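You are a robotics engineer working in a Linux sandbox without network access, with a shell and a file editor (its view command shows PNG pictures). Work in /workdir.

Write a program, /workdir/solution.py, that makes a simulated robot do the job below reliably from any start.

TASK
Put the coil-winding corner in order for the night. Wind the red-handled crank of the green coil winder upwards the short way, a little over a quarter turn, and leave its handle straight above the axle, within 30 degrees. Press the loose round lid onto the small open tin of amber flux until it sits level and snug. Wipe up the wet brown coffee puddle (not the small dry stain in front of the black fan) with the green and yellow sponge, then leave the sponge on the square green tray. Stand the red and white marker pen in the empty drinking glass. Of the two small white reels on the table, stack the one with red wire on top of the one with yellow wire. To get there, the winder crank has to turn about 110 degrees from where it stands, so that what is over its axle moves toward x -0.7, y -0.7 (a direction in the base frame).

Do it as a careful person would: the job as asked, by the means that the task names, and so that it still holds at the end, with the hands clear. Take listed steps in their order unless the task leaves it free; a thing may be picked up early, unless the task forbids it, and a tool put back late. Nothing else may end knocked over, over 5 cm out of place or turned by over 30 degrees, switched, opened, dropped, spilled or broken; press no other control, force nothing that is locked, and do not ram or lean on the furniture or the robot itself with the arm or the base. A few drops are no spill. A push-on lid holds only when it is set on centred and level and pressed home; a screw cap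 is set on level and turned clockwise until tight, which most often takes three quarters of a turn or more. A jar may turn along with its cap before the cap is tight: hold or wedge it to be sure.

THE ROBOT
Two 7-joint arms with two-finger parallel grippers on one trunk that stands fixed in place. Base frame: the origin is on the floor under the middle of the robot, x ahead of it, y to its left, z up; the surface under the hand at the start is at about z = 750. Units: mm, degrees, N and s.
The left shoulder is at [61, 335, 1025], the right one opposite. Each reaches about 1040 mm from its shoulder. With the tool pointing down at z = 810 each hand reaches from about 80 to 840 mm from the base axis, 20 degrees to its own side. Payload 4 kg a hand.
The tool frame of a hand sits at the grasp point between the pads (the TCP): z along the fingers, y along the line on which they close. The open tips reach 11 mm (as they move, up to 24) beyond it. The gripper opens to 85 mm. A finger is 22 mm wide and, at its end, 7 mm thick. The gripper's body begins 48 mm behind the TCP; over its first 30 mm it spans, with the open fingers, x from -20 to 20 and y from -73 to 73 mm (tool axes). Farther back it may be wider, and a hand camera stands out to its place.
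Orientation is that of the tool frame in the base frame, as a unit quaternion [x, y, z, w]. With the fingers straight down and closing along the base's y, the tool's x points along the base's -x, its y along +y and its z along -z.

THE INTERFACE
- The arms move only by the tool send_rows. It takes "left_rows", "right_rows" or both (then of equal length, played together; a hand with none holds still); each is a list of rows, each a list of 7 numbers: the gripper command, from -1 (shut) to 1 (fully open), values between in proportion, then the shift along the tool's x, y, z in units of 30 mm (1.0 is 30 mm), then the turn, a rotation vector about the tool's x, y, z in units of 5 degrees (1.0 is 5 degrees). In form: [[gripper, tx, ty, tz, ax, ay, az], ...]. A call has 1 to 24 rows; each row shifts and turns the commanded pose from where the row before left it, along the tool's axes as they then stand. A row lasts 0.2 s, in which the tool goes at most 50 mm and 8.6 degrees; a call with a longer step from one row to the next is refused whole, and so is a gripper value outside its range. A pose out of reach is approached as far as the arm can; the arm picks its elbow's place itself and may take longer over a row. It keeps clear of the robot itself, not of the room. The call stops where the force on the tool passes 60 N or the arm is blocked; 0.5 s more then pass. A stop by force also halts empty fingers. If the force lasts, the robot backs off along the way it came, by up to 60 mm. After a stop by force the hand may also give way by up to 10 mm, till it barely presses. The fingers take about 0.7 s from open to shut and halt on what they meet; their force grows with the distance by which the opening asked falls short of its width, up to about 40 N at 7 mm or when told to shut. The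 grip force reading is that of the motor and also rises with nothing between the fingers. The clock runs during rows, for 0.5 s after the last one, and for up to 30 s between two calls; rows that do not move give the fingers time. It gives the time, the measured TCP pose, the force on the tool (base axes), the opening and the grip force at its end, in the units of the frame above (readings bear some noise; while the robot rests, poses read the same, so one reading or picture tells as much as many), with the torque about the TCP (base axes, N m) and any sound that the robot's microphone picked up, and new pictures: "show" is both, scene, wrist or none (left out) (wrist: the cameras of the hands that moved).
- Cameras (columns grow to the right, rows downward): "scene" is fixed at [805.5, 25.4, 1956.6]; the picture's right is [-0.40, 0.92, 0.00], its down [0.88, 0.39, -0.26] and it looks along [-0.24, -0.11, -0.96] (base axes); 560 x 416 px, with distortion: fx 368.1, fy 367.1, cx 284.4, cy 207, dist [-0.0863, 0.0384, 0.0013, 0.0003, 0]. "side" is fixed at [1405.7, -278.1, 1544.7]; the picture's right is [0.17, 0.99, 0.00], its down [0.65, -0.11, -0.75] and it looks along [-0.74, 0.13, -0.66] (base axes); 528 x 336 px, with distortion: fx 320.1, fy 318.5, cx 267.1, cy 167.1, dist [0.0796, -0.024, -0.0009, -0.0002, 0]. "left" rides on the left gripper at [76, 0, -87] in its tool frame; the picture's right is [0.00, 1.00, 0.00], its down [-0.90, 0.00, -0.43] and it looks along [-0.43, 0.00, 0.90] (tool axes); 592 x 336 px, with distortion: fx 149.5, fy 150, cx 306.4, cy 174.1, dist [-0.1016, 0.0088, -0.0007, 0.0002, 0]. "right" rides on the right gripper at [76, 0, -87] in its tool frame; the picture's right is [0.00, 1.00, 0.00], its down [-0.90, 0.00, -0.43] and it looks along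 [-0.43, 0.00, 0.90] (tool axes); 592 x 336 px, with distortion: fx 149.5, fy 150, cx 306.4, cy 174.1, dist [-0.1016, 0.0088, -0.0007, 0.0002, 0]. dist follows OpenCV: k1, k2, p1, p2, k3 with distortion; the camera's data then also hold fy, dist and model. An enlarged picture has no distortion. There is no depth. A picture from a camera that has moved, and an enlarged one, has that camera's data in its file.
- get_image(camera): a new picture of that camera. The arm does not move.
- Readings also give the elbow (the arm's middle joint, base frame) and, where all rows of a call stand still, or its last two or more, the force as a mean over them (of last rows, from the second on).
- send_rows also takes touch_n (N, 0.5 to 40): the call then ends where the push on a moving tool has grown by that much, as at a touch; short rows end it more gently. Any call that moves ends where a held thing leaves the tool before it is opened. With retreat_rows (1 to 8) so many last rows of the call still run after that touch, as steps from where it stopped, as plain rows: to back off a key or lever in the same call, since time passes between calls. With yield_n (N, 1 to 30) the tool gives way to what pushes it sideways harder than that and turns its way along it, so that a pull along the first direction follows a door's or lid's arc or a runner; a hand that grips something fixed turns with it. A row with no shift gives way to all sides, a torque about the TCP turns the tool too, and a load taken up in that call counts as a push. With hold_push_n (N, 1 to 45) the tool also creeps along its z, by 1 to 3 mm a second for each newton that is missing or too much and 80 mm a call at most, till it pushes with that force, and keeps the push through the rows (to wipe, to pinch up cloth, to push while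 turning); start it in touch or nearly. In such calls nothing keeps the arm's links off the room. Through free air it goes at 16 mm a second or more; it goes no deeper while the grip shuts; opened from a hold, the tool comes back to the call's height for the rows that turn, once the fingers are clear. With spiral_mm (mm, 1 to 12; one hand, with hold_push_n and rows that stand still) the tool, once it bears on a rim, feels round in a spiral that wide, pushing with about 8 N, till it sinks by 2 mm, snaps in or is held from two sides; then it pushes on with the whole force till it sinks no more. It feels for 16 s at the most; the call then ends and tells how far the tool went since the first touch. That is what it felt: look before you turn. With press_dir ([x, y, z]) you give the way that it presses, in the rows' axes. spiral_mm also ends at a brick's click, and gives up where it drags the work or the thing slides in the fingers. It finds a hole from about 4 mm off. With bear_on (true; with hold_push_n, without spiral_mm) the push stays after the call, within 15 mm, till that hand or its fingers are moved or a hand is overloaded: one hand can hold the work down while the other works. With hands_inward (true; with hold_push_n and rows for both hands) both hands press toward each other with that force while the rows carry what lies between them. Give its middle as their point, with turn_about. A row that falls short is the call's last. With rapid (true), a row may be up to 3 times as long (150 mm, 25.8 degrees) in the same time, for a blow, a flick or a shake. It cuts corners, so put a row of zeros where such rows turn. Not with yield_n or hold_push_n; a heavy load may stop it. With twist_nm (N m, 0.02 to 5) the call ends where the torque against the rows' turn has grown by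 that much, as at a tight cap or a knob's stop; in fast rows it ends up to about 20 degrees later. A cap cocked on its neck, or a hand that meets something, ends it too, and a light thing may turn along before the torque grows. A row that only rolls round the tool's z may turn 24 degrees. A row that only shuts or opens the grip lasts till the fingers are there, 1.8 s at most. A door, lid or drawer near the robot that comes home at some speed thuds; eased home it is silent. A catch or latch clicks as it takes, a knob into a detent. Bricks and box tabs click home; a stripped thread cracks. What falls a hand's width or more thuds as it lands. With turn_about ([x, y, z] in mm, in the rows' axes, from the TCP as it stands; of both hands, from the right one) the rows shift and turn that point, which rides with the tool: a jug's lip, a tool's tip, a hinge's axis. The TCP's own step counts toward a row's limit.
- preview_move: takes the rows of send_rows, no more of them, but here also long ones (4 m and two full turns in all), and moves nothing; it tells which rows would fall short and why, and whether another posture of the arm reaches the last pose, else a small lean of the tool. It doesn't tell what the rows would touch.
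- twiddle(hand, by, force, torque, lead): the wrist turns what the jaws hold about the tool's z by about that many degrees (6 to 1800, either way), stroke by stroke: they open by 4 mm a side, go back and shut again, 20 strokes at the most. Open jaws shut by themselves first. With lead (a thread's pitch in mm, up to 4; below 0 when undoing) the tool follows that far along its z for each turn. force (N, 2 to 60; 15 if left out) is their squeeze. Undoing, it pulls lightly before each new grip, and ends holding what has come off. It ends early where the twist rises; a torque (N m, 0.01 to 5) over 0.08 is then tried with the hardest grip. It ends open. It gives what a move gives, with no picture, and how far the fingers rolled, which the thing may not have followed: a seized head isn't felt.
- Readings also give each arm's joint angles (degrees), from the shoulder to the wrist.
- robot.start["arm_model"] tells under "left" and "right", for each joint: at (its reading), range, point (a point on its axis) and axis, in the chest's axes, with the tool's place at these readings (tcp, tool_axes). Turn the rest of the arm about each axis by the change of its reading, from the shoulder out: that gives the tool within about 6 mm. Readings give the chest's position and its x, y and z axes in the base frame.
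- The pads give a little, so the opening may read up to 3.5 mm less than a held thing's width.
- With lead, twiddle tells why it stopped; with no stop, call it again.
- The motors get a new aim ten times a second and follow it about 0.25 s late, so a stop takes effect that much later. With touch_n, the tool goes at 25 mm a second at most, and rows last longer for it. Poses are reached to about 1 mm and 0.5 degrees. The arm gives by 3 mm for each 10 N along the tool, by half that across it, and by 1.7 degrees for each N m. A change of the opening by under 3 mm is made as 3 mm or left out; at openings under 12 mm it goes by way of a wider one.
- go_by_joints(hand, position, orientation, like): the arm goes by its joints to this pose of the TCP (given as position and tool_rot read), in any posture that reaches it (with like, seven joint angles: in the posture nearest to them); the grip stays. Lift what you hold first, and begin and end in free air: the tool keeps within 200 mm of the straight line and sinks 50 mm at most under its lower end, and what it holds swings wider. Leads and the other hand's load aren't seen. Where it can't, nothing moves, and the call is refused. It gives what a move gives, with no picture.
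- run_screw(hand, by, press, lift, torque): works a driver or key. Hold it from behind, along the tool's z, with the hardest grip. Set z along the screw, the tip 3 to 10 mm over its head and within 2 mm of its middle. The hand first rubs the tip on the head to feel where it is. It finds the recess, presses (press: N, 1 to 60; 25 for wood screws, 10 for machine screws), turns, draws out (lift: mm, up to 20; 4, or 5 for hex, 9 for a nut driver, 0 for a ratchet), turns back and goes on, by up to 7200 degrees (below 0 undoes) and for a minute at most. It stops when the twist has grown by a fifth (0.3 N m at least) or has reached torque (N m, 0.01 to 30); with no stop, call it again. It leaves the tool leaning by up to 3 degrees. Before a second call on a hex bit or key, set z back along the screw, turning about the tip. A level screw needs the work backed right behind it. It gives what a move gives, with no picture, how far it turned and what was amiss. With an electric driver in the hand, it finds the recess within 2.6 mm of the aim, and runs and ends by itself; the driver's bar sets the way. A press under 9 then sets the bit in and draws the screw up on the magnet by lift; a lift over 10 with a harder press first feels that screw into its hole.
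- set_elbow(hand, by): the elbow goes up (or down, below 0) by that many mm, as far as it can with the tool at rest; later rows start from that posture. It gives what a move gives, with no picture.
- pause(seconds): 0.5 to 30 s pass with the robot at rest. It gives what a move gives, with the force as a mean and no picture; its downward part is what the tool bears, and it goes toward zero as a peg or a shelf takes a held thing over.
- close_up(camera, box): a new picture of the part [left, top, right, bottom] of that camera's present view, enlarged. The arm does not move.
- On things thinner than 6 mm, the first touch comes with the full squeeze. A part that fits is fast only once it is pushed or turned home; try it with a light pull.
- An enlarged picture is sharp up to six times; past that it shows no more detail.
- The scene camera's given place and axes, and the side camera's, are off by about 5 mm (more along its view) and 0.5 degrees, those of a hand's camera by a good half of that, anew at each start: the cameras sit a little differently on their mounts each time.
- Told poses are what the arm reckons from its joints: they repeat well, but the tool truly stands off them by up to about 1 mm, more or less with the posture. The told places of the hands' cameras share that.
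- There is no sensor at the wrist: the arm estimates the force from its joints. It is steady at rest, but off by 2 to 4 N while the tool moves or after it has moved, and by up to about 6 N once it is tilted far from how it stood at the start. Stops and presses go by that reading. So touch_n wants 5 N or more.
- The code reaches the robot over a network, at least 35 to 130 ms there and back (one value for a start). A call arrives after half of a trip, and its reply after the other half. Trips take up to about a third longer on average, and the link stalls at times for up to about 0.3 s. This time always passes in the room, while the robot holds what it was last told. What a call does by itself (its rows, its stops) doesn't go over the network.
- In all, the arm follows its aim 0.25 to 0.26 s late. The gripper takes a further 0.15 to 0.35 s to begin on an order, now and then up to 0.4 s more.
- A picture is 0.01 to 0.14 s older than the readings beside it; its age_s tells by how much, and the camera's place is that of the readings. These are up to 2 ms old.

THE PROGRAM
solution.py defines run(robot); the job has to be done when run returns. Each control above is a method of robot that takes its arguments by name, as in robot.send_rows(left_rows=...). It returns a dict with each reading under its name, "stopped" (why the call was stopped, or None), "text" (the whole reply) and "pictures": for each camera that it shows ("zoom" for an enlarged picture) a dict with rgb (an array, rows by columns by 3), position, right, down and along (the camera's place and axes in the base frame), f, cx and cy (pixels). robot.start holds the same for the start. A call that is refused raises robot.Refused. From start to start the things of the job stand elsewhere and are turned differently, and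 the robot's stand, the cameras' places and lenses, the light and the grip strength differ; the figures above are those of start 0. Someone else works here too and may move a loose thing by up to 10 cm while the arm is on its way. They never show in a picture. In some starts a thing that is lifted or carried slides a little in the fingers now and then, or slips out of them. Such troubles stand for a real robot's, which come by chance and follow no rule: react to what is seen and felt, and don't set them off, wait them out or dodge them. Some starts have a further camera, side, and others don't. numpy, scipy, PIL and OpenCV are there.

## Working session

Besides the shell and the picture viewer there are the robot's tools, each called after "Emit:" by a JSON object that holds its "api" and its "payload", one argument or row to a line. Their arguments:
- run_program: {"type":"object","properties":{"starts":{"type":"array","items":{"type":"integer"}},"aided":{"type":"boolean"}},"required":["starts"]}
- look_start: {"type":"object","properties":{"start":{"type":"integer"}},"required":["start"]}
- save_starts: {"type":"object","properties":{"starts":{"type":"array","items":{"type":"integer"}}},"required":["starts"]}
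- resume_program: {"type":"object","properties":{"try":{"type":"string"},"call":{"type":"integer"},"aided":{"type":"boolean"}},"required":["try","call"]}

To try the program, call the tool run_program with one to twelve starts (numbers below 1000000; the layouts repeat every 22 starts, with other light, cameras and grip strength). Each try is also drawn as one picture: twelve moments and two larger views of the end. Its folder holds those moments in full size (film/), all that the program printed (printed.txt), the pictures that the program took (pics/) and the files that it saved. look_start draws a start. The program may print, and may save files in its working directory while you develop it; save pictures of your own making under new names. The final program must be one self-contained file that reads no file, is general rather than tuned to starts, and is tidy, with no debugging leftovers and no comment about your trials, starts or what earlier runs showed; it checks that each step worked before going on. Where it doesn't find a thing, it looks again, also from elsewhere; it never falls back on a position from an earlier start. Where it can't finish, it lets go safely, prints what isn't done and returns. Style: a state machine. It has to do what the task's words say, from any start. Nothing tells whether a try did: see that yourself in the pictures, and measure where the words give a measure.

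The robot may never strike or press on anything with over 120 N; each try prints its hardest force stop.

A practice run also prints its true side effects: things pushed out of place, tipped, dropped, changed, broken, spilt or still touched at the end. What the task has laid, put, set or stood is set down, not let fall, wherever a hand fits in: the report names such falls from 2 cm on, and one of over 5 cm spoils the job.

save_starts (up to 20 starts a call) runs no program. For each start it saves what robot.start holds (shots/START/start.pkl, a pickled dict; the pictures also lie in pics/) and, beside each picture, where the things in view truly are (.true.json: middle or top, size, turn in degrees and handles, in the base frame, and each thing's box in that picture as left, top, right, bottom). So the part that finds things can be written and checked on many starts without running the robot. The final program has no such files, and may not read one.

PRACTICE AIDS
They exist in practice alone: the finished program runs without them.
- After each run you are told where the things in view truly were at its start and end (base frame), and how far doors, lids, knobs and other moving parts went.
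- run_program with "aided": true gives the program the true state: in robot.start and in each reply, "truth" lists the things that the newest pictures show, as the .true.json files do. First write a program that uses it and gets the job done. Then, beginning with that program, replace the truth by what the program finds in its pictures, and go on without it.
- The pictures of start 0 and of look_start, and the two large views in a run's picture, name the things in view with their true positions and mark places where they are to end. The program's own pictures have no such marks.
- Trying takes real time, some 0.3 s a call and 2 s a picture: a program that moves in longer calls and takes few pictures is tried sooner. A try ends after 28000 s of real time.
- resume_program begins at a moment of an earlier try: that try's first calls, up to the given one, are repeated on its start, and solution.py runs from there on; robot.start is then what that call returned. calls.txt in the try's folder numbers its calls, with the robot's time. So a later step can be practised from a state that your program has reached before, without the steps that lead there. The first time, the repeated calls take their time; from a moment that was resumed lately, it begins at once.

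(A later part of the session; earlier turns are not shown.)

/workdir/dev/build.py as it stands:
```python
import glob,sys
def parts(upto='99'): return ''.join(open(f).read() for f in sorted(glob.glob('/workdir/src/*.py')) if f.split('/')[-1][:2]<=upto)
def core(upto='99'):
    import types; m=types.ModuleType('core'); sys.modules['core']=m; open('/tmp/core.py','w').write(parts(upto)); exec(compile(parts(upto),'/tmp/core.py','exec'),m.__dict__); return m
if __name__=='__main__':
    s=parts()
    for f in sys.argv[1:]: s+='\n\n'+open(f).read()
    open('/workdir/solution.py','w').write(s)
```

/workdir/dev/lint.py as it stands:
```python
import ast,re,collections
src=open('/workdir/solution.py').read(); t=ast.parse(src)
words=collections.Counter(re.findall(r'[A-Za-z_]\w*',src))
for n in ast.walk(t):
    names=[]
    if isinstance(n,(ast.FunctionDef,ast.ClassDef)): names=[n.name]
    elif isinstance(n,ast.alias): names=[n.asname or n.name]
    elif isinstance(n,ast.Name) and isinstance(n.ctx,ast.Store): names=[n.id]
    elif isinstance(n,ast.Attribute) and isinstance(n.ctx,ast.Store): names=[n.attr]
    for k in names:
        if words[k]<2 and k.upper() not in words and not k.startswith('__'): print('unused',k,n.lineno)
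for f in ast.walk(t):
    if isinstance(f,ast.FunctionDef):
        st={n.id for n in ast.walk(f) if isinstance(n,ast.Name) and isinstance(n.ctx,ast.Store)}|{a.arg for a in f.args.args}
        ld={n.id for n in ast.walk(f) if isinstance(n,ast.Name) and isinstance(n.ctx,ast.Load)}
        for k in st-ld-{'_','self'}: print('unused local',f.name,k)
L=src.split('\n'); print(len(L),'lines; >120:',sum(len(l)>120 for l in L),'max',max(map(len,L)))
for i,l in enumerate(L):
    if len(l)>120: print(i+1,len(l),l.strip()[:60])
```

View /workdir/runs/025_start170/film.png

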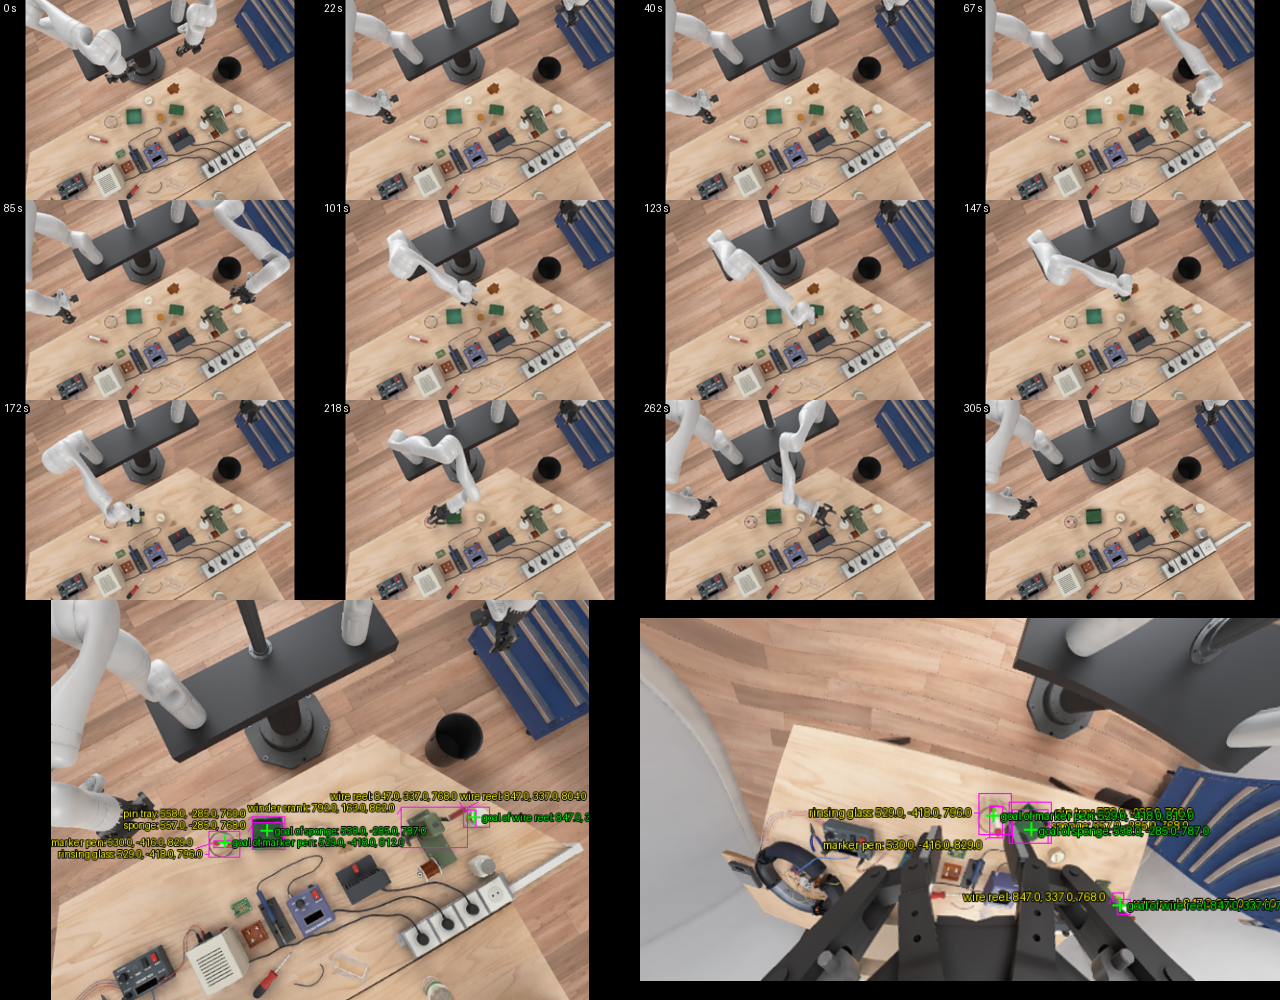

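```bash
cd /workdir/dev; python3 build.py; python3 lint.py; grep -c "truth\|open(" ../solution.py; cp -r ../src ../bak/src_1205; cp ../solution.py ../bak/solution_1205.py; md5sum ../solution.py
```

```text
2386 lines; >120: 0 max 120
0
b96e568ff16cd82ca4e4bd5dde78f280  ../solution.py
```

Emit:
{"api": "run_program", "payload": {
  "starts": [2200,2201,2202,2203,2204,2205,2206,2207,2208,2209,2210]
}}

```text
start 2200: the program ran to its end; ended at 359 s after 277 calls; force stops 0; side effects: none; picture: runs/026_start2200/film.png
truly, at the start (base frame, mm): winder crank middle [525.0, 261.0, 839.0], turned to 70.0 degrees (shut 0.0, open 360.0); flux tin middle [451.0, -140.0, 761.0], turned -33.0 degrees; sponge middle [601.0, 54.0, 766.0]; pin tray middle [676.0, -225.0, 760.0], turned -116.0 degrees; marker pen middle [890.0, -480.0, 759.0], turned 2.0 degrees; rinsing glass middle [758.0, -380.0, 796.0], turned 26.0 degrees; wire reel middle [310.0, 38.0, 768.0], turned -20.0 degrees; wire reel middle [397.0, 218.0, 768.0], turned 58.0 degrees; counter reset button middle [505.0, 265.0, 876.0], slid to -0.0 (shut 0.0, open 2.0); copper wire spool middle [638.0, 296.0, 812.0], turned to 0.0 degrees (shut 0.0, open 360.0); fan rotor middle [733.0, 111.0, 842.0], turned to 0.0 degrees (shut 0.0, open 360.0); flux tin lid middle [537.0, -169.0, 754.0], turned -45.0 degrees; fume fan middle [725.0, 103.0, 829.0], turned -45.0 degrees; fume fan cord middle [699.0, 313.0, 762.0]; alcohol dispenser middle [580.0, 467.0, 793.0], turned -45.0 degrees
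truly, at the end (base frame, mm): winder crank middle [513.0, 249.0, 862.0], turned to 181.9 degrees (shut 0.0, open 360.0); flux tin middle [507.0, -69.0, 761.0], turned -28.0 degrees; sponge middle [677.0, -226.0, 768.0]; pin tray middle [675.0, -226.0, 760.0], turned -116.0 degrees; marker pen middle [759.0, -377.0, 829.0], turned 51.0 degrees; rinsing glass middle [758.0, -380.0, 796.0], turned 26.0 degrees; wire reel middle [399.0, 219.0, 804.0], turned 8.0 degrees; wire reel middle [397.0, 218.0, 768.0], turned 58.0 degrees; counter reset button middle [505.0, 265.0, 876.0], slid to -0.0 (shut 0.0, open 2.0); alcohol dispenser middle [580.0, 467.0, 793.0], turned -45.0 degrees; copper wire spool middle [638.0, 296.0, 812.0], turned to 26.2 degrees (shut 0.0, open 360.0); fume fan plug middle [720.0, 465.0, 795.0], turned -45.0 degrees
truly, parts that move: winder crank turns from 0 (shut) to 360 (open) degrees: 70 at the start, 70 to 181.9 on the way, 181.9 at the end; counter reset button slides from 0 (shut) to 2 (open) mm: -0 at the start, -0 to -0 on the way, -0 at the end; copper wire spool turns from 0 (shut) to 360 (open) degrees: 0 at the start, 0 to 26.2 on the way, 26.2 at the end; fan rotor turns from 0 (shut) to 360 (open) degrees: 0 at the start, 0 to 0 on the way, 0 at the end; fume fan switch turns from 8 (shut) to -8 (open) degrees: 8 at the start, 8 to 8 on the way, 8 at the end; soldering station heater switch turns from 8 (shut) to -8 (open) degrees: 8 at the start, 8 to 8 on the way, 8 at the end; heat dial turns from -120 (shut) to 120 (open) degrees: -60 at the start, -60 to -60 on the way, -60 at the end; volts dial turns from -120 (shut) to 120 (open) degrees: 0 at the start, 0 to 0 on the way, 0 at the end
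SET_LID: the lid slipped out of the fingers
TAKE_LID: the lid slipped out of the fingers

start 2201: the program ran to its end; ended at 297 s after 212 calls; force stops 0; side effects: none; picture: runs/026_start2201/film.png
truly, at the start (base frame, mm): winder crank middle [490.0, 297.0, 839.0], turned to 70.0 degrees (shut 0.0, open 360.0); flux tin middle [461.0, -63.0, 761.0], turned -138.0 degrees; sponge middle [533.0, 34.0, 766.0]; pin tray middle [652.0, -179.0, 760.0], turned -2.0 degrees; marker pen middle [844.0, -389.0, 759.0], turned -3.0 degrees; rinsing glass middle [769.0, -252.0, 796.0], turned 132.0 degrees; wire reel middle [485.0, 188.0, 768.0], turned 30.0 degrees; wire reel middle [422.0, 424.0, 768.0], turned -100.0 degrees; counter reset button middle [470.0, 301.0, 876.0], slid to -0.0 (shut 0.0, open 2.0); flux tin lid middle [502.0, -134.0, 754.0], turned -45.0 degrees; copper wire spool middle [602.0, 331.0, 812.0], turned to 0.0 degrees (shut 0.0, open 360.0); fan rotor middle [697.0, 146.0, 842.0], turned to 0.0 degrees (shut 0.0, open 360.0); soldering iron cord middle [733.0, -80.0, 757.0]; soldering station heater switch middle [771.0, 11.0, 829.0], turned to 8.0 degrees (shut 8.0, open -8.0)
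truly, at the end (base frame, mm): winder crank middle [478.0, 285.0, 862.0], turned to 183.0 degrees (shut 0.0, open 360.0); flux tin middle [463.0, -63.0, 761.0], turned -138.0 degrees; sponge middle [654.0, -178.0, 768.0]; pin tray middle [652.0, -178.0, 760.0], turned -2.0 degrees; marker pen middle [765.0, -255.0, 829.0], turned 70.0 degrees; rinsing glass middle [769.0, -252.0, 796.0], turned 132.0 degrees; wire reel middle [424.0, 423.0, 804.0], turned 149.0 degrees; wire reel middle [422.0, 424.0, 768.0], turned -100.0 degrees; counter reset button middle [470.0, 301.0, 876.0], slid to -0.0 (shut 0.0, open 2.0); alcohol dispenser middle [544.0, 502.0, 793.0], turned -45.0 degrees; copper wire spool middle [602.0, 331.0, 812.0], turned to 27.3 degrees (shut 0.0, open 360.0); fume fan plug middle [685.0, 500.0, 795.0], turned -45.0 degrees; fume fan cord middle [663.0, 348.0, 762.0]
truly, parts that move: winder crank turns from 0 (shut) to 360 (open) degrees: 70 at the start, 69.8 to 183 on the way, 183 at the end; counter reset button slides from 0 (shut) to 2 (open) mm: -0 at the start, -0 to -0 on the way, -0 at the end; copper wire spool turns from 0 (shut) to 360 (open) degrees: 0 at the start, 0 to 27.3 on the way, 27.3 at the end; fan rotor turns from 0 (shut) to 360 (open) degrees: 0 at the start, 0 to 0 on the way, 0 at the end; soldering station heater switch turns from 8 (shut) to -8 (open) degrees: 8 at the start, 8 to 8 on the way, 8 at the end; fume fan switch turns from 8 (shut) to -8 (open) degrees: 8 at the start, 8 to 8 on the way, 8 at the end; heat dial turns from -120 (shut) to 120 (open) degrees: -60 at the start, -60 to -60 on the way, -60 at the end; volts dial turns from -120 (shut) to 120 (open) degrees: 0 at the start, 0 to 0 on the way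, 0 at the end

start 2202: the program ran to its end; ended at 312 s after 228 calls; force stops 0; side effects: none; picture: runs/026_start2202/film.png
truly, at the start (base frame, mm): winder crank middle [561.0, 297.0, 839.0], turned to 70.0 degrees (shut 0.0, open 360.0); flux tin middle [707.0, -292.0, 761.0], turned 162.0 degrees; sponge middle [587.0, 50.0, 766.0]; pin tray middle [731.0, -153.0, 760.0], turned -159.0 degrees; marker pen middle [885.0, -460.0, 759.0], turned 60.0 degrees; rinsing glass middle [878.0, -301.0, 796.0], turned -110.0 degrees; wire reel middle [395.0, 93.0, 768.0], turned -72.0 degrees; wire reel middle [496.0, 207.0, 768.0], turned 123.0 degrees; counter reset button middle [541.0, 301.0, 876.0], slid to -0.0 (shut 0.0, open 2.0); flux tin lid middle [573.0, -134.0, 754.0], turned -45.0 degrees; copper wire spool middle [673.0, 331.0, 812.0], turned to 0.0 degrees (shut 0.0, open 360.0); fan rotor middle [768.0, 146.0, 842.0], turned to 0.0 degrees (shut 0.0, open 360.0)
truly, at the end (base frame, mm): winder crank middle [549.0, 285.0, 862.0], turned to 179.9 degrees (shut 0.0, open 360.0); flux tin middle [707.0, -292.0, 761.0], turned 162.0 degrees; sponge middle [732.0, -154.0, 768.0]; pin tray middle [732.0, -155.0, 760.0], turned -159.0 degrees; marker pen middle [878.0, -299.0, 829.0], turned -64.0 degrees; rinsing glass middle [878.0, -301.0, 796.0], turned -110.0 degrees; wire reel middle [496.0, 208.0, 804.0], turned -16.0 degrees; wire reel middle [496.0, 207.0, 768.0], turned 123.0 degrees; counter reset button middle [541.0, 301.0, 876.0], slid to -0.0 (shut 0.0, open 2.0); alcohol dispenser middle [615.0, 502.0, 793.0], turned -45.0 degrees; copper wire spool middle [673.0, 331.0, 812.0], turned to 25.7 degrees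 (shut 0.0, open 360.0); fume fan plug middle [756.0, 500.0, 795.0], turned -45.0 degrees
truly, parts that move: winder crank turns from 0 (shut) to 360 (open) degrees: 70 at the start, 70 to 179.9 on the way, 179.9 at the end; counter reset button slides from 0 (shut) to 2 (open) mm: -0 at the start, -0 to -0 on the way, -0 at the end; copper wire spool turns from 0 (shut) to 360 (open) degrees: 0 at the start, 0 to 25.7 on the way, 25.7 at the end; fan rotor turns from 0 (shut) to 360 (open) degrees: 0 at the start, 0 to 0 on the way, 0 at the end; fume fan switch turns from 8 (shut) to -8 (open) degrees: 8 at the start, 8 to 8 on the way, 8 at the end; soldering station heater switch turns from 8 (shut) to -8 (open) degrees: 8 at the start, 8 to 8 on the way, 8 at the end; heat dial turns from -120 (shut) to 120 (open) degrees: -60 at the start, -60 to -60 on the way, -60 at the end; volts dial turns from -120 (shut) to 120 (open) degrees: 0 at the start, 0 to 0 on the way, 0 at the end

start 2203: the program ran to its end; ended at 301 s after 213 calls; force stops 0; side effects: none; picture: runs/026_start2203/film.png
truly, at the start (base frame, mm): winder crank middle [525.0, 261.0, 839.0], turned to 70.0 degrees (shut 0.0, open 360.0); flux tin middle [511.0, -81.0, 761.0], turned -62.0 degrees; sponge middle [571.0, 18.0, 766.0]; pin tray middle [690.0, -193.0, 760.0], turned -131.0 degrees; marker pen middle [900.0, -547.0, 759.0], turned -12.0 degrees; rinsing glass middle [912.0, -372.0, 796.0], turned 172.0 degrees; wire reel middle [463.0, 79.0, 768.0], turned -17.0 degrees; wire reel middle [438.0, 334.0, 768.0], turned -20.0 degrees; counter reset button middle [505.0, 265.0, 876.0], slid to -0.0 (shut 0.0, open 2.0); copper wire spool middle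 [638.0, 296.0, 812.0], turned to 0.0 degrees (shut 0.0, open 360.0); flux tin lid middle [537.0, -169.0, 754.0], turned -45.0 degrees; fan rotor middle [733.0, 111.0, 842.0], turned to 0.0 degrees (shut 0.0, open 360.0); fume fan switch middle [698.0, 76.0, 780.0], turned to 8.0 degrees (shut 8.0, open -8.0); fume fan middle [725.0, 103.0, 829.0], turned -45.0 degrees
truly, at the end (base frame, mm): winder crank middle [514.0, 250.0, 862.0], turned to 180.2 degrees (shut 0.0, open 360.0); flux tin middle [514.0, -80.0, 761.0], turned -60.0 degrees; sponge middle [691.0, -196.0, 768.0]; pin tray middle [689.0, -194.0, 760.0], turned -131.0 degrees; marker pen middle [910.0, -369.0, 829.0], turned 27.0 degrees; rinsing glass middle [912.0, -372.0, 796.0], turned 172.0 degrees; wire reel middle [438.0, 335.0, 804.0], turned 149.0 degrees; wire reel middle [438.0, 334.0, 768.0], turned -20.0 degrees; counter reset button middle [505.0, 265.0, 876.0], slid to -0.0 (shut 0.0, open 2.0); alcohol dispenser middle [580.0, 467.0, 793.0], turned -45.0 degrees; copper wire spool middle [638.0, 296.0, 812.0], turned to 26.3 degrees (shut 0.0, open 360.0); fume fan plug middle [720.0, 465.0, 795.0], turned -45.0 degrees
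truly, parts that move: winder crank turns from 0 (shut) to 360 (open) degrees: 70 at the start, 69.9 to 180.2 on the way, 180.2 at the end; counter reset button slides from 0 (shut) to 2 (open) mm: -0 at the start, -0 to -0 on the way, -0 at the end; copper wire spool turns from 0 (shut) to 360 (open) degrees: 0 at the start, 0 to 26.3 on the way, 26.3 at the end; fan rotor turns from 0 (shut) to 360 (open) degrees: 0 at the start, 0 to 0 on the way, 0 at the end; fume fan switch turns from 8 (shut) to -8 (open) degrees: 8 at the start, 8 to 8 on the way, 8 at the end; soldering station heater switch turns from 8 (shut) to -8 (open) degrees: 8 at the start, 8 to 8 on the way, 8 at the end; heat dial turns from -120 (shut) to 120 (open) degrees: -60 at the start, -60 to -60 on the way, -60 at the end; volts dial turns from -120 (shut) to 120 (open) degrees: 0 at the start, 0 to 0 on the way, 0 at the end

start 2204: the program ran to its end; ended at 312 s after 216 calls; force stops 0; side effects: none; picture: runs/026_start2204/film.png
truly, at the start (base frame, mm): winder crank middle [490.0, 297.0, 839.0], turned to 70.0 degrees (shut 0.0, open 360.0); flux tin middle [645.0, -117.0, 761.0], turned -146.0 degrees; sponge middle [515.0, 68.0, 766.0]; pin tray middle [597.0, -216.0, 760.0], turned -132.0 degrees; marker pen middle [708.0, -220.0, 759.0], turned -136.0 degrees; rinsing glass middle [796.0, -292.0, 796.0], turned -92.0 degrees; wire reel middle [271.0, 23.0, 768.0], turned -125.0 degrees; wire reel middle [367.0, 124.0, 768.0], turned 66.0 degrees; counter reset button middle [470.0, 301.0, 876.0], slid to -0.0 (shut 0.0, open 2.0); flux tin lid middle [502.0, -134.0, 754.0], turned -45.0 degrees; fan rotor middle [697.0, 146.0, 842.0], turned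 to 0.0 degrees (shut 0.0, open 360.0); copper wire spool middle [602.0, 331.0, 812.0], turned to 0.0 degrees (shut 0.0, open 360.0); fume fan middle [689.0, 138.0, 829.0], turned -45.0 degrees; fume fan switch middle [663.0, 112.0, 780.0], turned to 8.0 degrees (shut 8.0, open -8.0)
truly, at the end (base frame, mm): winder crank middle [478.0, 284.0, 862.0], turned to 184.1 degrees (shut 0.0, open 360.0); flux tin middle [647.0, -117.0, 761.0], turned -146.0 degrees; sponge middle [595.0, -216.0, 768.0]; pin tray middle [596.0, -217.0, 760.0], turned -133.0 degrees; marker pen middle [794.0, -290.0, 829.0], turned 56.0 degrees; rinsing glass middle [796.0, -292.0, 796.0], turned -92.0 degrees; wire reel middle [368.0, 123.0, 804.0], turned -108.0 degrees; wire reel middle [367.0, 124.0, 768.0], turned 66.0 degrees; counter reset button middle [470.0, 301.0, 876.0], slid to -0.0 (shut 0.0, open 2.0); alcohol dispenser middle [544.0, 502.0, 793.0], turned -45.0 degrees; copper wire spool middle [602.0, 331.0, 812.0], turned to 27.9 degrees (shut 0.0, open 360.0); fume fan plug middle [685.0, 500.0, 795.0], turned -45.0 degrees; fume fan cord middle [663.0, 348.0, 762.0]
truly, parts that move: winder crank turns from 0 (shut) to 360 (open) degrees: 70 at the start, 69.7 to 184.1 on the way, 184.1 at the end; counter reset button slides from 0 (shut) to 2 (open) mm: -0 at the start, -0 to -0 on the way, -0 at the end; fan rotor turns from 0 (shut) to 360 (open) degrees: 0 at the start, 0 to 0 on the way, 0 at the end; copper wire spool turns from 0 (shut) to 360 (open) degrees: 0 at the start, 0 to 27.9 on the way, 27.9 at the end; fume fan switch turns from 8 (shut) to -8 (open) degrees: 8 at the start, 8 to 8 on the way, 8 at the end; soldering station heater switch turns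 from 8 (shut) to -8 (open) degrees: 8 at the start, 8 to 8 on the way, 8 at the end; heat dial turns from -120 (shut) to 120 (open) degrees: -60 at the start, -60 to -60 on the way, -60 at the end; volts dial turns from -120 (shut) to 120 (open) degrees: 0 at the start, 0 to 0 on the way, 0 at the end

start 2205: the program ran to its end; ended at 329 s after 225 calls; force stops 0; side effects: none; picture: runs/026_start2205/film.png
truly, at the start (base frame, mm): winder crank middle [606.0, -187.0, 839.0], turned to 70.0 degrees (shut 0.0, open 360.0); flux tin middle [438.0, -500.0, 761.0], turned 41.0 degrees; sponge middle [490.0, -392.0, 766.0]; pin tray middle [385.0, -630.0, 760.0], turned -90.0 degrees; marker pen middle [334.0, -1024.0, 759.0], turned 149.0 degrees; rinsing glass middle [409.0, -844.0, 796.0], turned 114.0 degrees; wire reel middle [503.0, -224.0, 768.0], turned -24.0 degrees; wire reel middle [388.0, -162.0, 768.0], turned -12.0 degrees; counter reset button middle [595.0, -170.0, 876.0], slid to -0.0 (shut 0.0, open 2.0); soldering station heater switch middle [603.0, -588.0, 829.0], turned to 8.0 degrees (shut 8.0, open -8.0); heat dial middle [605.0, -642.0, 834.0], turned to -60.0 degrees (shut -120.0, open 120.0); soldering station power switch middle [576.0, -592.0, 786.0], turned to 8.0 degrees (shut 8.0, open -8.0); fan rotor middle [646.0, -440.0, 842.0], turned to 0.0 degrees (shut 0.0, open 360.0); soldering station middle [634.0, -625.0, 787.0], turned -90.0 degrees; soldering iron cord middle [511.0, -625.0, 757.0]; fume fan middle [635.0, -440.0, 829.0], turned -90.0 degrees
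truly, at the end (base frame, mm): winder crank middle [589.0, -187.0, 862.0], turned to 184.6 degrees (shut 0.0, open 360.0); flux tin middle [438.0, -500.0, 761.0], turned 41.0 degrees; sponge middle [384.0, -630.0, 768.0]; pin tray middle [385.0, -630.0, 760.0], turned -90.0 degrees; marker pen middle [410.0, -846.0, 829.0], turned -13.0 degrees; rinsing glass middle [409.0, -844.0, 796.0], turned 114.0 degrees; wire reel middle [388.0, -162.0, 804.0], turned -8.0 degrees; wire reel middle [388.0, -162.0, 768.0], turned -12.0 degrees; flux tin lid middle [438.0, -500.0, 771.0], turned -92.0 degrees; soldering station heater switch middle [603.0, -588.0, 829.0], turned to 8.0 degrees (shut 8.0, open -8.0); fan rotor middle [646.0, -440.0, 842.0], turned to 0.0 degrees (shut 0.0, open 360.0); heat dial middle [605.0, -642.0, 834.0], turned to -60.0 degrees (shut -120.0, open 120.0); soldering station power switch middle [576.0, -592.0, 786.0], turned to 8.0 degrees (shut 8.0, open -8.0); fume fan switch middle [598.0, -440.0, 780.0], turned to 8.0 degrees (shut 8.0, open -8.0); soldering iron cord middle [511.0, -625.0, 757.0]; fume fan middle [635.0, -440.0, 829.0], turned -90.0 degrees
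truly, parts that move: winder crank turns from 0 (shut) to 360 (open) degrees: 70 at the start, 69.9 to 184.6 on the way, 184.6 at the end; counter reset button slides from 0 (shut) to 2 (open) mm: -0 at the start, -0 to -0 on the way, -0 at the end; soldering station heater switch turns from 8 (shut) to -8 (open) degrees: 8 at the start, 8 to 8 on the way, 8 at the end; heat dial turns from -120 (shut) to 120 (open) degrees: -60 at the start, -60 to -60 on the way, -60 at the end; soldering station power switch turns from 8 (shut) to -8 (open) degrees: 8 at the start, 8 to 8 on the way, 8 at the end; fan rotor turns from 0 (shut) to 360 (open) degrees: 0 at the start, 0 to 0 on the way, 0 at the end; fume fan switch turns from 8 (shut) to -8 (open) degrees: 8 at the start, 8 to 8 on the way, 8 at the end; copper wire spool turns from 0 (shut) to 360 (open) degrees: 0 at the start, 0 to 28 on the way, 28 at the end

start 2206: the program ran to its end; ended at 295 s after 228 calls; force stops 0; side effects: none; picture: runs/026_start2206/film.png
truly, at the start (base frame, mm): winder crank middle [525.0, 261.0, 839.0], turned to 70.0 degrees (shut 0.0, open 360.0); flux tin middle [590.0, -75.0, 761.0], turned 56.0 degrees; sponge middle [540.0, 10.0, 766.0]; pin tray middle [716.0, -192.0, 760.0], turned -148.0 degrees; marker pen middle [846.0, -365.0, 759.0], turned 55.0 degrees; rinsing glass middle [926.0, -397.0, 796.0], turned -127.0 degrees; wire reel middle [320.0, 26.0, 768.0], turned 42.0 degrees; wire reel middle [361.0, 122.0, 768.0], turned 144.0 degrees; counter reset button middle [506.0, 265.0, 876.0], slid to -0.0 (shut 0.0, open 2.0); flux tin lid middle [537.0, -170.0, 754.0], turned -45.0 degrees; copper wire spool middle [638.0, 296.0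, 812.0], turned to 0.0 degrees (shut 0.0, open 360.0); fan rotor middle [733.0, 110.0, 842.0], turned to 0.0 degrees (shut 0.0, open 360.0); fume fan switch middle [698.0, 76.0, 780.0], turned to 8.0 degrees (shut 8.0, open -8.0); fume fan middle [725.0, 103.0, 829.0], turned -45.0 degrees
truly, at the end (base frame, mm): winder crank middle [513.0, 249.0, 862.0], turned to 182.8 degrees (shut 0.0, open 360.0); flux tin middle [591.0, -75.0, 761.0], turned 56.0 degrees; sponge middle [716.0, -196.0, 768.0]; pin tray middle [714.0, -193.0, 760.0], turned -148.0 degrees; marker pen middle [925.0, -394.0, 829.0], turned -51.0 degrees; rinsing glass middle [926.0, -397.0, 796.0], turned -127.0 degrees; wire reel middle [363.0, 122.0, 804.0], turned 80.0 degrees; wire reel middle [361.0, 122.0, 768.0], turned 145.0 degrees; counter reset button middle [506.0, 265.0, 876.0], slid to -0.0 (shut 0.0, open 2.0); alcohol dispenser middle [580.0, 467.0, 793.0], turned -45.0 degrees; copper wire spool middle [638.0, 296.0, 812.0], turned to 26.7 degrees (shut 0.0, open 360.0); fume fan plug middle [721.0, 465.0, 795.0], turned -45.0 degrees
truly, parts that move: winder crank turns from 0 (shut) to 360 (open) degrees: 70 at the start, 70 to 182.8 on the way, 182.8 at the end; counter reset button slides from 0 (shut) to 2 (open) mm: -0 at the start, -0 to -0 on the way, -0 at the end; copper wire spool turns from 0 (shut) to 360 (open) degrees: 0 at the start, 0 to 26.7 on the way, 26.7 at the end; fan rotor turns from 0 (shut) to 360 (open) degrees: 0 at the start, 0 to 0 on the way, 0 at the end; fume fan switch turns from 8 (shut) to -8 (open) degrees: 8 at the start, 8 to 8 on the way, 8 at the end; soldering station heater switch turns from 8 (shut) to -8 (open) degrees: 8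 at the start, 8 to 8 on the way, 8 at the end; heat dial turns from -120 (shut) to 120 (open) degrees: -60 at the start, -60 to -60 on the way, -60 at the end; volts dial turns from -120 (shut) to 120 (open) degrees: 0 at the start, 0 to 0 on the way, 0 at the end

start 2207: the program ran to its end; ended at 283 s after 207 calls; force stops 0; side effects: none; picture: runs/026_start2207/film.png
truly, at the start (base frame, mm): winder crank middle [561.0, 297.0, 839.0], turned to 70.0 degrees (shut 0.0, open 360.0); flux tin middle [653.0, -83.0, 761.0], turned -135.0 degrees; sponge middle [631.0, 50.0, 766.0]; pin tray middle [738.0, -169.0, 760.0], turned -144.0 degrees; marker pen middle [706.0, -317.0, 759.0], turned 177.0 degrees; rinsing glass middle [936.0, -352.0, 796.0], turned 51.0 degrees; wire reel middle [383.0, 119.0, 768.0], turned 55.0 degrees; wire reel middle [428.0, 341.0, 768.0], turned 23.0 degrees; counter reset button middle [541.0, 301.0, 876.0], slid to -0.0 (shut 0.0, open 2.0); flux tin lid middle [573.0, -134.0, 754.0], turned -45.0 degrees; copper wire spool middle [673.0, 331.0, 812.0], turned to 0.0 degrees (shut 0.0, open 360.0)
truly, at the end (base frame, mm): winder crank middle [548.0, 284.0, 862.0], turned to 183.8 degrees (shut 0.0, open 360.0); flux tin middle [655.0, -84.0, 761.0], turned -134.0 degrees; sponge middle [737.0, -167.0, 768.0]; pin tray middle [736.0, -167.0, 760.0], turned -144.0 degrees; marker pen middle [934.0, -351.0, 829.0], turned -26.0 degrees; rinsing glass middle [936.0, -352.0, 796.0], turned 51.0 degrees; wire reel middle [429.0, 342.0, 804.0], turned 55.0 degrees; wire reel middle [428.0, 341.0, 768.0], turned 23.0 degrees; alcohol dispenser middle [615.0, 502.0, 793.0], turned -45.0 degrees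; copper wire spool middle [673.0, 331.0, 812.0], turned to 27.1 degrees (shut 0.0, open 360.0); fume fan plug middle [756.0, 500.0, 795.0], turned -45.0 degrees
truly, parts that move: winder crank turns from 0 (shut) to 360 (open) degrees: 70 at the start, 69.6 to 183.8 on the way, 183.8 at the end; counter reset button slides from 0 (shut) to 2 (open) mm: -0 at the start, -0 to -0 on the way, -0 at the end; copper wire spool turns from 0 (shut) to 360 (open) degrees: 0 at the start, 0 to 27.1 on the way, 27.1 at the end; fan rotor turns from 0 (shut) to 360 (open) degrees: 0 at the start, 0 to 0 on the way, 0 at the end; fume fan switch turns from 8 (shut) to -8 (open) degrees: 8 at the start, 8 to 8 on the way, 8 at the end; soldering station heater switch turns from 8 (shut) to -8 (open) degrees: 8 at the start, 8 to 8 on the way, 8 at the end; heat dial turns from -120 (shut) to 120 (open) degrees: -60 at the start, -60 to -60 on the way, -60 at the end; volts dial turns from -120 (shut) to 120 (open) degrees: 0 at the start, 0 to 0 on the way, 0 at the end

start 2208: the program ran to its end; ended at 292 s after 217 calls; force stops 0; side effects: none; picture: runs/026_start2208/film.png
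truly, at the start (base frame, mm): winder crank middle [561.0, 226.0, 839.0], turned to 70.0 degrees (shut 0.0, open 360.0); flux tin middle [488.0, -184.0, 761.0], turned 45.0 degrees; sponge middle [594.0, -45.0, 766.0]; pin tray middle [755.0, -230.0, 760.0], turned -134.0 degrees; marker pen middle [777.0, -408.0, 759.0], turned 120.0 degrees; rinsing glass middle [644.0, -323.0, 796.0], turned 102.0 degrees; wire reel middle [625.0, 180.0, 768.0], turned 12.0 degrees; wire reel middle [319.0, 2.0, 768.0], turned -150.0 degrees; counter reset button middle [541.0, 230.0, 876.0], slid to -0.0 (shut 0.0, open 2.0); copper wire spool middle [673.0, 260.0, 812.0], turned to 0.0 degrees (shut 0.0, open 360.0); flux tin lid middle [573.0, -205.0, 754.0], turned -45.0 degrees
truly, at the end (base frame, mm): winder crank middle [549.0, 215.0, 862.0], turned to 180.0 degrees (shut 0.0, open 360.0); flux tin middle [488.0, -184.0, 761.0], turned 45.0 degrees; sponge middle [754.0, -228.0, 768.0]; pin tray middle [754.0, -228.0, 760.0], turned -134.0 degrees; marker pen middle [646.0, -321.0, 829.0], turned 78.0 degrees; rinsing glass middle [644.0, -323.0, 796.0], turned 102.0 degrees; wire reel middle [319.0, 2.0, 804.0], turned 103.0 degrees; wire reel middle [319.0, 2.0, 768.0], turned -150.0 degrees; counter reset button middle [541.0, 230.0, 876.0], slid to -0.0 (shut 0.0, open 2.0); alcohol dispenser middle [615.0, 432.0, 793.0], turned -45.0 degrees
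truly, parts that move: winder crank turns from 0 (shut) to 360 (open) degrees: 70 at the start, 69.9 to 180 on the way, 180 at the end; counter reset button slides from 0 (shut) to 2 (open) mm: -0 at the start, -0 to -0 on the way, -0 at the end; copper wire spool turns from 0 (shut) to 360 (open) degrees: 0 at the start, 0 to 26.2 on the way, 26.2 at the end; fan rotor turns from 0 (shut) to 360 (open) degrees: 0 at the start, 0 to 0 on the way, 0 at the end; fume fan switch turns from 8 (shut) to -8 (open) degrees: 8 at the start, 8 to 8 on the way, 8 at the end; soldering station heater switch turns from 8 (shut) to -8 (open) degrees: 8 at the start, 8 to 8 on the way, 8 at the end; heat dial turns from -120 (shut) to 120 (open) degrees: -60 at the start, -60 to -60 on the way, -60 at the end; soldering station power switch turns from 8 (shut) to -8 (open) degrees: 8 at the start, 8 to 8 on the way, 8 at the end

start 2209: the program ran to its end; ended at 302 s after 223 calls; force stops 0; side effects: none; picture: runs/026_start2209/film.png
truly, at the start (base frame, mm): winder crank middle [561.0, 226.0, 839.0], turned to 70.0 degrees (shut 0.0, open 360.0); flux tin middle [677.0, -120.0, 761.0], turned 125.0 degrees; sponge middle [605.0, -23.0, 766.0]; pin tray middle [729.0, -249.0, 760.0], turned 9.0 degrees; marker pen middle [854.0, -500.0, 759.0], turned -117.0 degrees; rinsing glass middle [936.0, -381.0, 796.0], turned -47.0 degrees; wire reel middle [484.0, 99.0, 768.0], turned -40.0 degrees; wire reel middle [324.0, 17.0, 768.0], turned -101.0 degrees; counter reset button middle [541.0, 230.0, 876.0], slid to -0.0 (shut 0.0, open 2.0); flux tin lid middle [573.0, -205.0, 754.0], turned -45.0 degrees; copper wire spool middle [673.0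, 260.0, 812.0], turned to 0.0 degrees (shut 0.0, open 360.0); fan rotor middle [768.0, 75.0, 842.0], turned to 0.0 degrees (shut 0.0, open 360.0)
truly, at the end (base frame, mm): winder crank middle [550.0, 215.0, 862.0], turned to 178.8 degrees (shut 0.0, open 360.0); flux tin middle [678.0, -119.0, 761.0], turned 125.0 degrees; sponge middle [728.0, -250.0, 768.0]; pin tray middle [728.0, -250.0, 760.0], turned 9.0 degrees; marker pen middle [935.0, -379.0, 829.0], turned -62.0 degrees; rinsing glass middle [936.0, -381.0, 796.0], turned -47.0 degrees; wire reel middle [325.0, 17.0, 804.0], turned -55.0 degrees; wire reel middle [324.0, 17.0, 768.0], turned -101.0 degrees; counter reset button middle [541.0, 230.0, 876.0], slid to -0.0 (shut 0.0, open 2.0); alcohol dispenser middle [615.0, 432.0, 793.0], turned -45.0 degrees
truly, parts that move: winder crank turns from 0 (shut) to 360 (open) degrees: 70 at the start, 69.9 to 178.8 on the way, 178.8 at the end; counter reset button slides from 0 (shut) to 2 (open) mm: -0 at the start, -0 to -0 on the way, -0 at the end; copper wire spool turns from 0 (shut) to 360 (open) degrees: 0 at the start, 0 to 25.8 on the way, 25.8 at the end; fan rotor turns from 0 (shut) to 360 (open) degrees: 0 at the start, 0 to 0 on the way, 0 at the end; fume fan switch turns from 8 (shut) to -8 (open) degrees: 8 at the start, 8 to 8 on the way, 8 at the end; soldering station heater switch turns from 8 (shut) to -8 (open) degrees: 8 at the start, 8 to 8 on the way, 8 at the end; heat dial turns from -120 (shut) to 120 (open) degrees: -60 at the start, -60 to -60 on the way, -60 at the end; volts dial turns from -120 (shut) to 120 (open) degrees: 0 at the start, 0 to 0 on the way, 0 at the end

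start 2210: the program ran to its end; ended at 308 s after 222 calls; force stops 0; side effects: none; picture: runs/026_start2210/film.png
truly, at the start (base frame, mm): winder crank middle [525.0, 261.0, 839.0], turned to 70.0 degrees (shut 0.0, open 360.0); flux tin middle [727.0, -176.0, 761.0], turned 129.0 degrees; sponge middle [556.0, -9.0, 766.0]; pin tray middle [613.0, -276.0, 760.0], turned 175.0 degrees; marker pen middle [759.0, -370.0, 759.0], turned -10.0 degrees; rinsing glass middle [912.0, -449.0, 796.0], turned -156.0 degrees; wire reel middle [330.0, 64.0, 768.0], turned 116.0 degrees; wire reel middle [407.0, 180.0, 768.0], turned -69.0 degrees; counter reset button middle [505.0, 265.0, 876.0], slid to -0.0 (shut 0.0, open 2.0); copper wire spool middle [638.0, 296.0, 812.0], turned to 0.0 degrees (shut 0.0, open 360.0); fan rotor middle [733.0, 111.0, 842.0], turned to 0.0 degrees (shut 0.0, open 360.0); flux tin lid middle [537.0, -169.0, 754.0], turned -45.0 degrees; fume fan switch middle [698.0, 76.0, 780.0], turned to 8.0 degrees (shut 8.0, open -8.0); fume fan middle [725.0, 103.0, 829.0], turned -45.0 degrees; fume fan cord middle [699.0, 313.0, 762.0]; alcohol dispenser middle [580.0, 467.0, 793.0], turned -45.0 degrees
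truly, at the end (base frame, mm): winder crank middle [514.0, 250.0, 862.0], turned to 181.5 degrees (shut 0.0, open 360.0); flux tin middle [729.0, -177.0, 761.0], turned 129.0 degrees; sponge middle [611.0, -277.0, 768.0]; pin tray middle [611.0, -276.0, 760.0], turned 175.0 degrees; marker pen middle [908.0, -448.0, 829.0], turned 24.0 degrees; rinsing glass middle [912.0, -449.0, 796.0], turned -156.0 degrees; wire reel middle [407.0, 181.0, 804.0], turned 90.0 degrees; wire reel middle [407.0, 180.0, 768.0], turned -69.0 degrees; counter reset button middle [505.0, 265.0, 876.0], slid to -0.0 (shut 0.0, open 2.0); alcohol dispenser middle [580.0, 467.0, 793.0], turned -45.0 degrees; copper wire spool middle [638.0, 296.0, 812.0], turned to 26.7 degrees (shut 0.0, open 360.0); fume fan plug middle [720.0, 465.0, 795.0], turned -45.0 degrees
truly, parts that move: winder crank turns from 0 (shut) to 360 (open) degrees: 70 at the start, 69.9 to 181.5 on the way, 181.5 at the end; counter reset button slides from 0 (shut) to 2 (open) mm: -0 at the start, -0 to -0 on the way, -0 at the end; copper wire spool turns from 0 (shut) to 360 (open) degrees: 0 at the start, 0 to 26.7 on the way, 26.7 at the end; fan rotor turns from 0 (shut) to 360 (open) degrees: 0 at the start, 0 to 0 on the way, 0 at the end; fume fan switch turns from 8 (shut) to -8 (open) degrees: 8 at the start, 8 to 8 on the way, 8 at the end; soldering station heater switch turns from 8 (shut) to -8 (open) degrees: 8 at the start, 8 to 8 on the way, 8 at the end; heat dial turns from -120 (shut) to 120 (open) degrees: -60 at the start, -60 to -60 on the way, -60 at the end; volts dial turns from -120 (shut) to 120 (open) degrees: 0 at the start, 0 to 0 on the way, 0 at the end
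```

```bash
cd /workdir; ls runs/026_start2200 runs/026_start2200/film; ls runs/026_start2200/pics | tail -30; sed -n 60,150p runs/026_start2200/calls.txt | cut -c1-200
```

```text
runs/026_start2200:
calls.txt
film
film.png
pics
printed.txt
solution.py

runs/026_start2200/film:
00_0s.png
01_25s.png
02_41s.png
03_66s.png
04_86s.png
05_108s.png
06_132s.png
07_167s.png
08_200s.png
09_253s.png
10_301s.png
11_359s.png
272_zoom.json
272_zoom.png
277_zoom.json
277_zoom.png
279_zoom.json
279_zoom.png
284_zoom.json
284_zoom.png
287_zoom.json
287_zoom.png
290_zoom.json
290_zoom.png
291_zoom.json
291_zoom.png
300_zoom.json
300_zoom.png
304_zoom.json
304_zoom.png
305_zoom.json
305_zoom.png
306_zoom.json
306_zoom.png
307_zoom.json
307_zoom.png
308_zoom.json
308_zoom.png
309_zoom.json
309_zoom.png
313_zoom.json
313_zoom.png
60 63.7 s send_rows
61 63.8 s close_up
62 64.1 s close_up
63 66.4 s send_rows
64 66.5 s preview_move
65 71.9 s send_rows
66 74.9 s send_rows
67 76.0 s send_rows
68 78.4 s send_rows
69 80.3 s send_rows
70 85.5 s send_rows
71 87.3 s send_rows
72 89.1 s send_rows
73 89.3 s preview_move
74 90.4 s send_rows
75 90.5 s close_up
76 90.8 s close_up
77 92.7 s preview_move
78 95.0 s send_rows
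79 96.2 s send_rows
80 96.3 s preview_move
81 100.0 s send_rows
82 100.1 s close_up
83 101.8 s send_rows
84 101.9 s close_up
85 102.8 s send_rows
86 105.2 s send_rows
87 106.3 s send_rows
88 107.5 s send_rows
89 107.6 s close_up
90 108.1 s preview_move
91 109.4 s send_rows
92 111.3 s send_rows
93 111.3 s preview_move
94 115.2 s send_rows
95 115.3 s close_up
96 115.4 s close_up
97 115.4 s close_up
98 115.5 s close_up
99 115.6 s close_up
100 115.7 s close_up
101 117.2 s close_up
102 121.0 s send_rows
103 121.1 s preview_move
104 124.6 s send_rows
105 124.7 s close_up
106 126.4 s send_rows
107 126.5 s close_up
108 127.4 s send_rows
109 129.7 s send_rows
110 131.1 s send_rows
111 132.3 s send_rows
112 133.6 s send_rows
113 133.7 s preview_move
114 137.7 s send_rows
115 138.4 s send_rows
116 138.5 s close_up
117 138.6 s close_up
118 138.6 s close_up
119 138.7 s close_up
120 138.8 s close_up
121 138.8 s close_up
122 140.0 s close_up
123 140.5 s close_up
124 145.2 s send_rows
125 145.2 s preview_move
126 148.8 s send_rows
127 148.8 s close_up
128 150.5 s send_rows
129 150.6 s close_up
130 151.5 s send_rows
131 153.9 s send_rows
132 155.0 s send_rows
133 156.0 s send_rows
134 156.1 s close_up
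135 156.5 s preview_move
136 157.7 s send_rows
137 157.7 s close_up
138 158.1 s preview_move
139 159.4 s send_rows
140 159.5 s close_up
141 159.7 s close_up
142 161.4 s send_rows
143 166.6 s send_rows
144 168.4 s send_rows
145 170.5 s send_rows
146 171.3 s send_rows
147 171.4 s preview_move
148 172.2 s send_rows
149 172.2 s close_up
150 173.9 s send_rows
```

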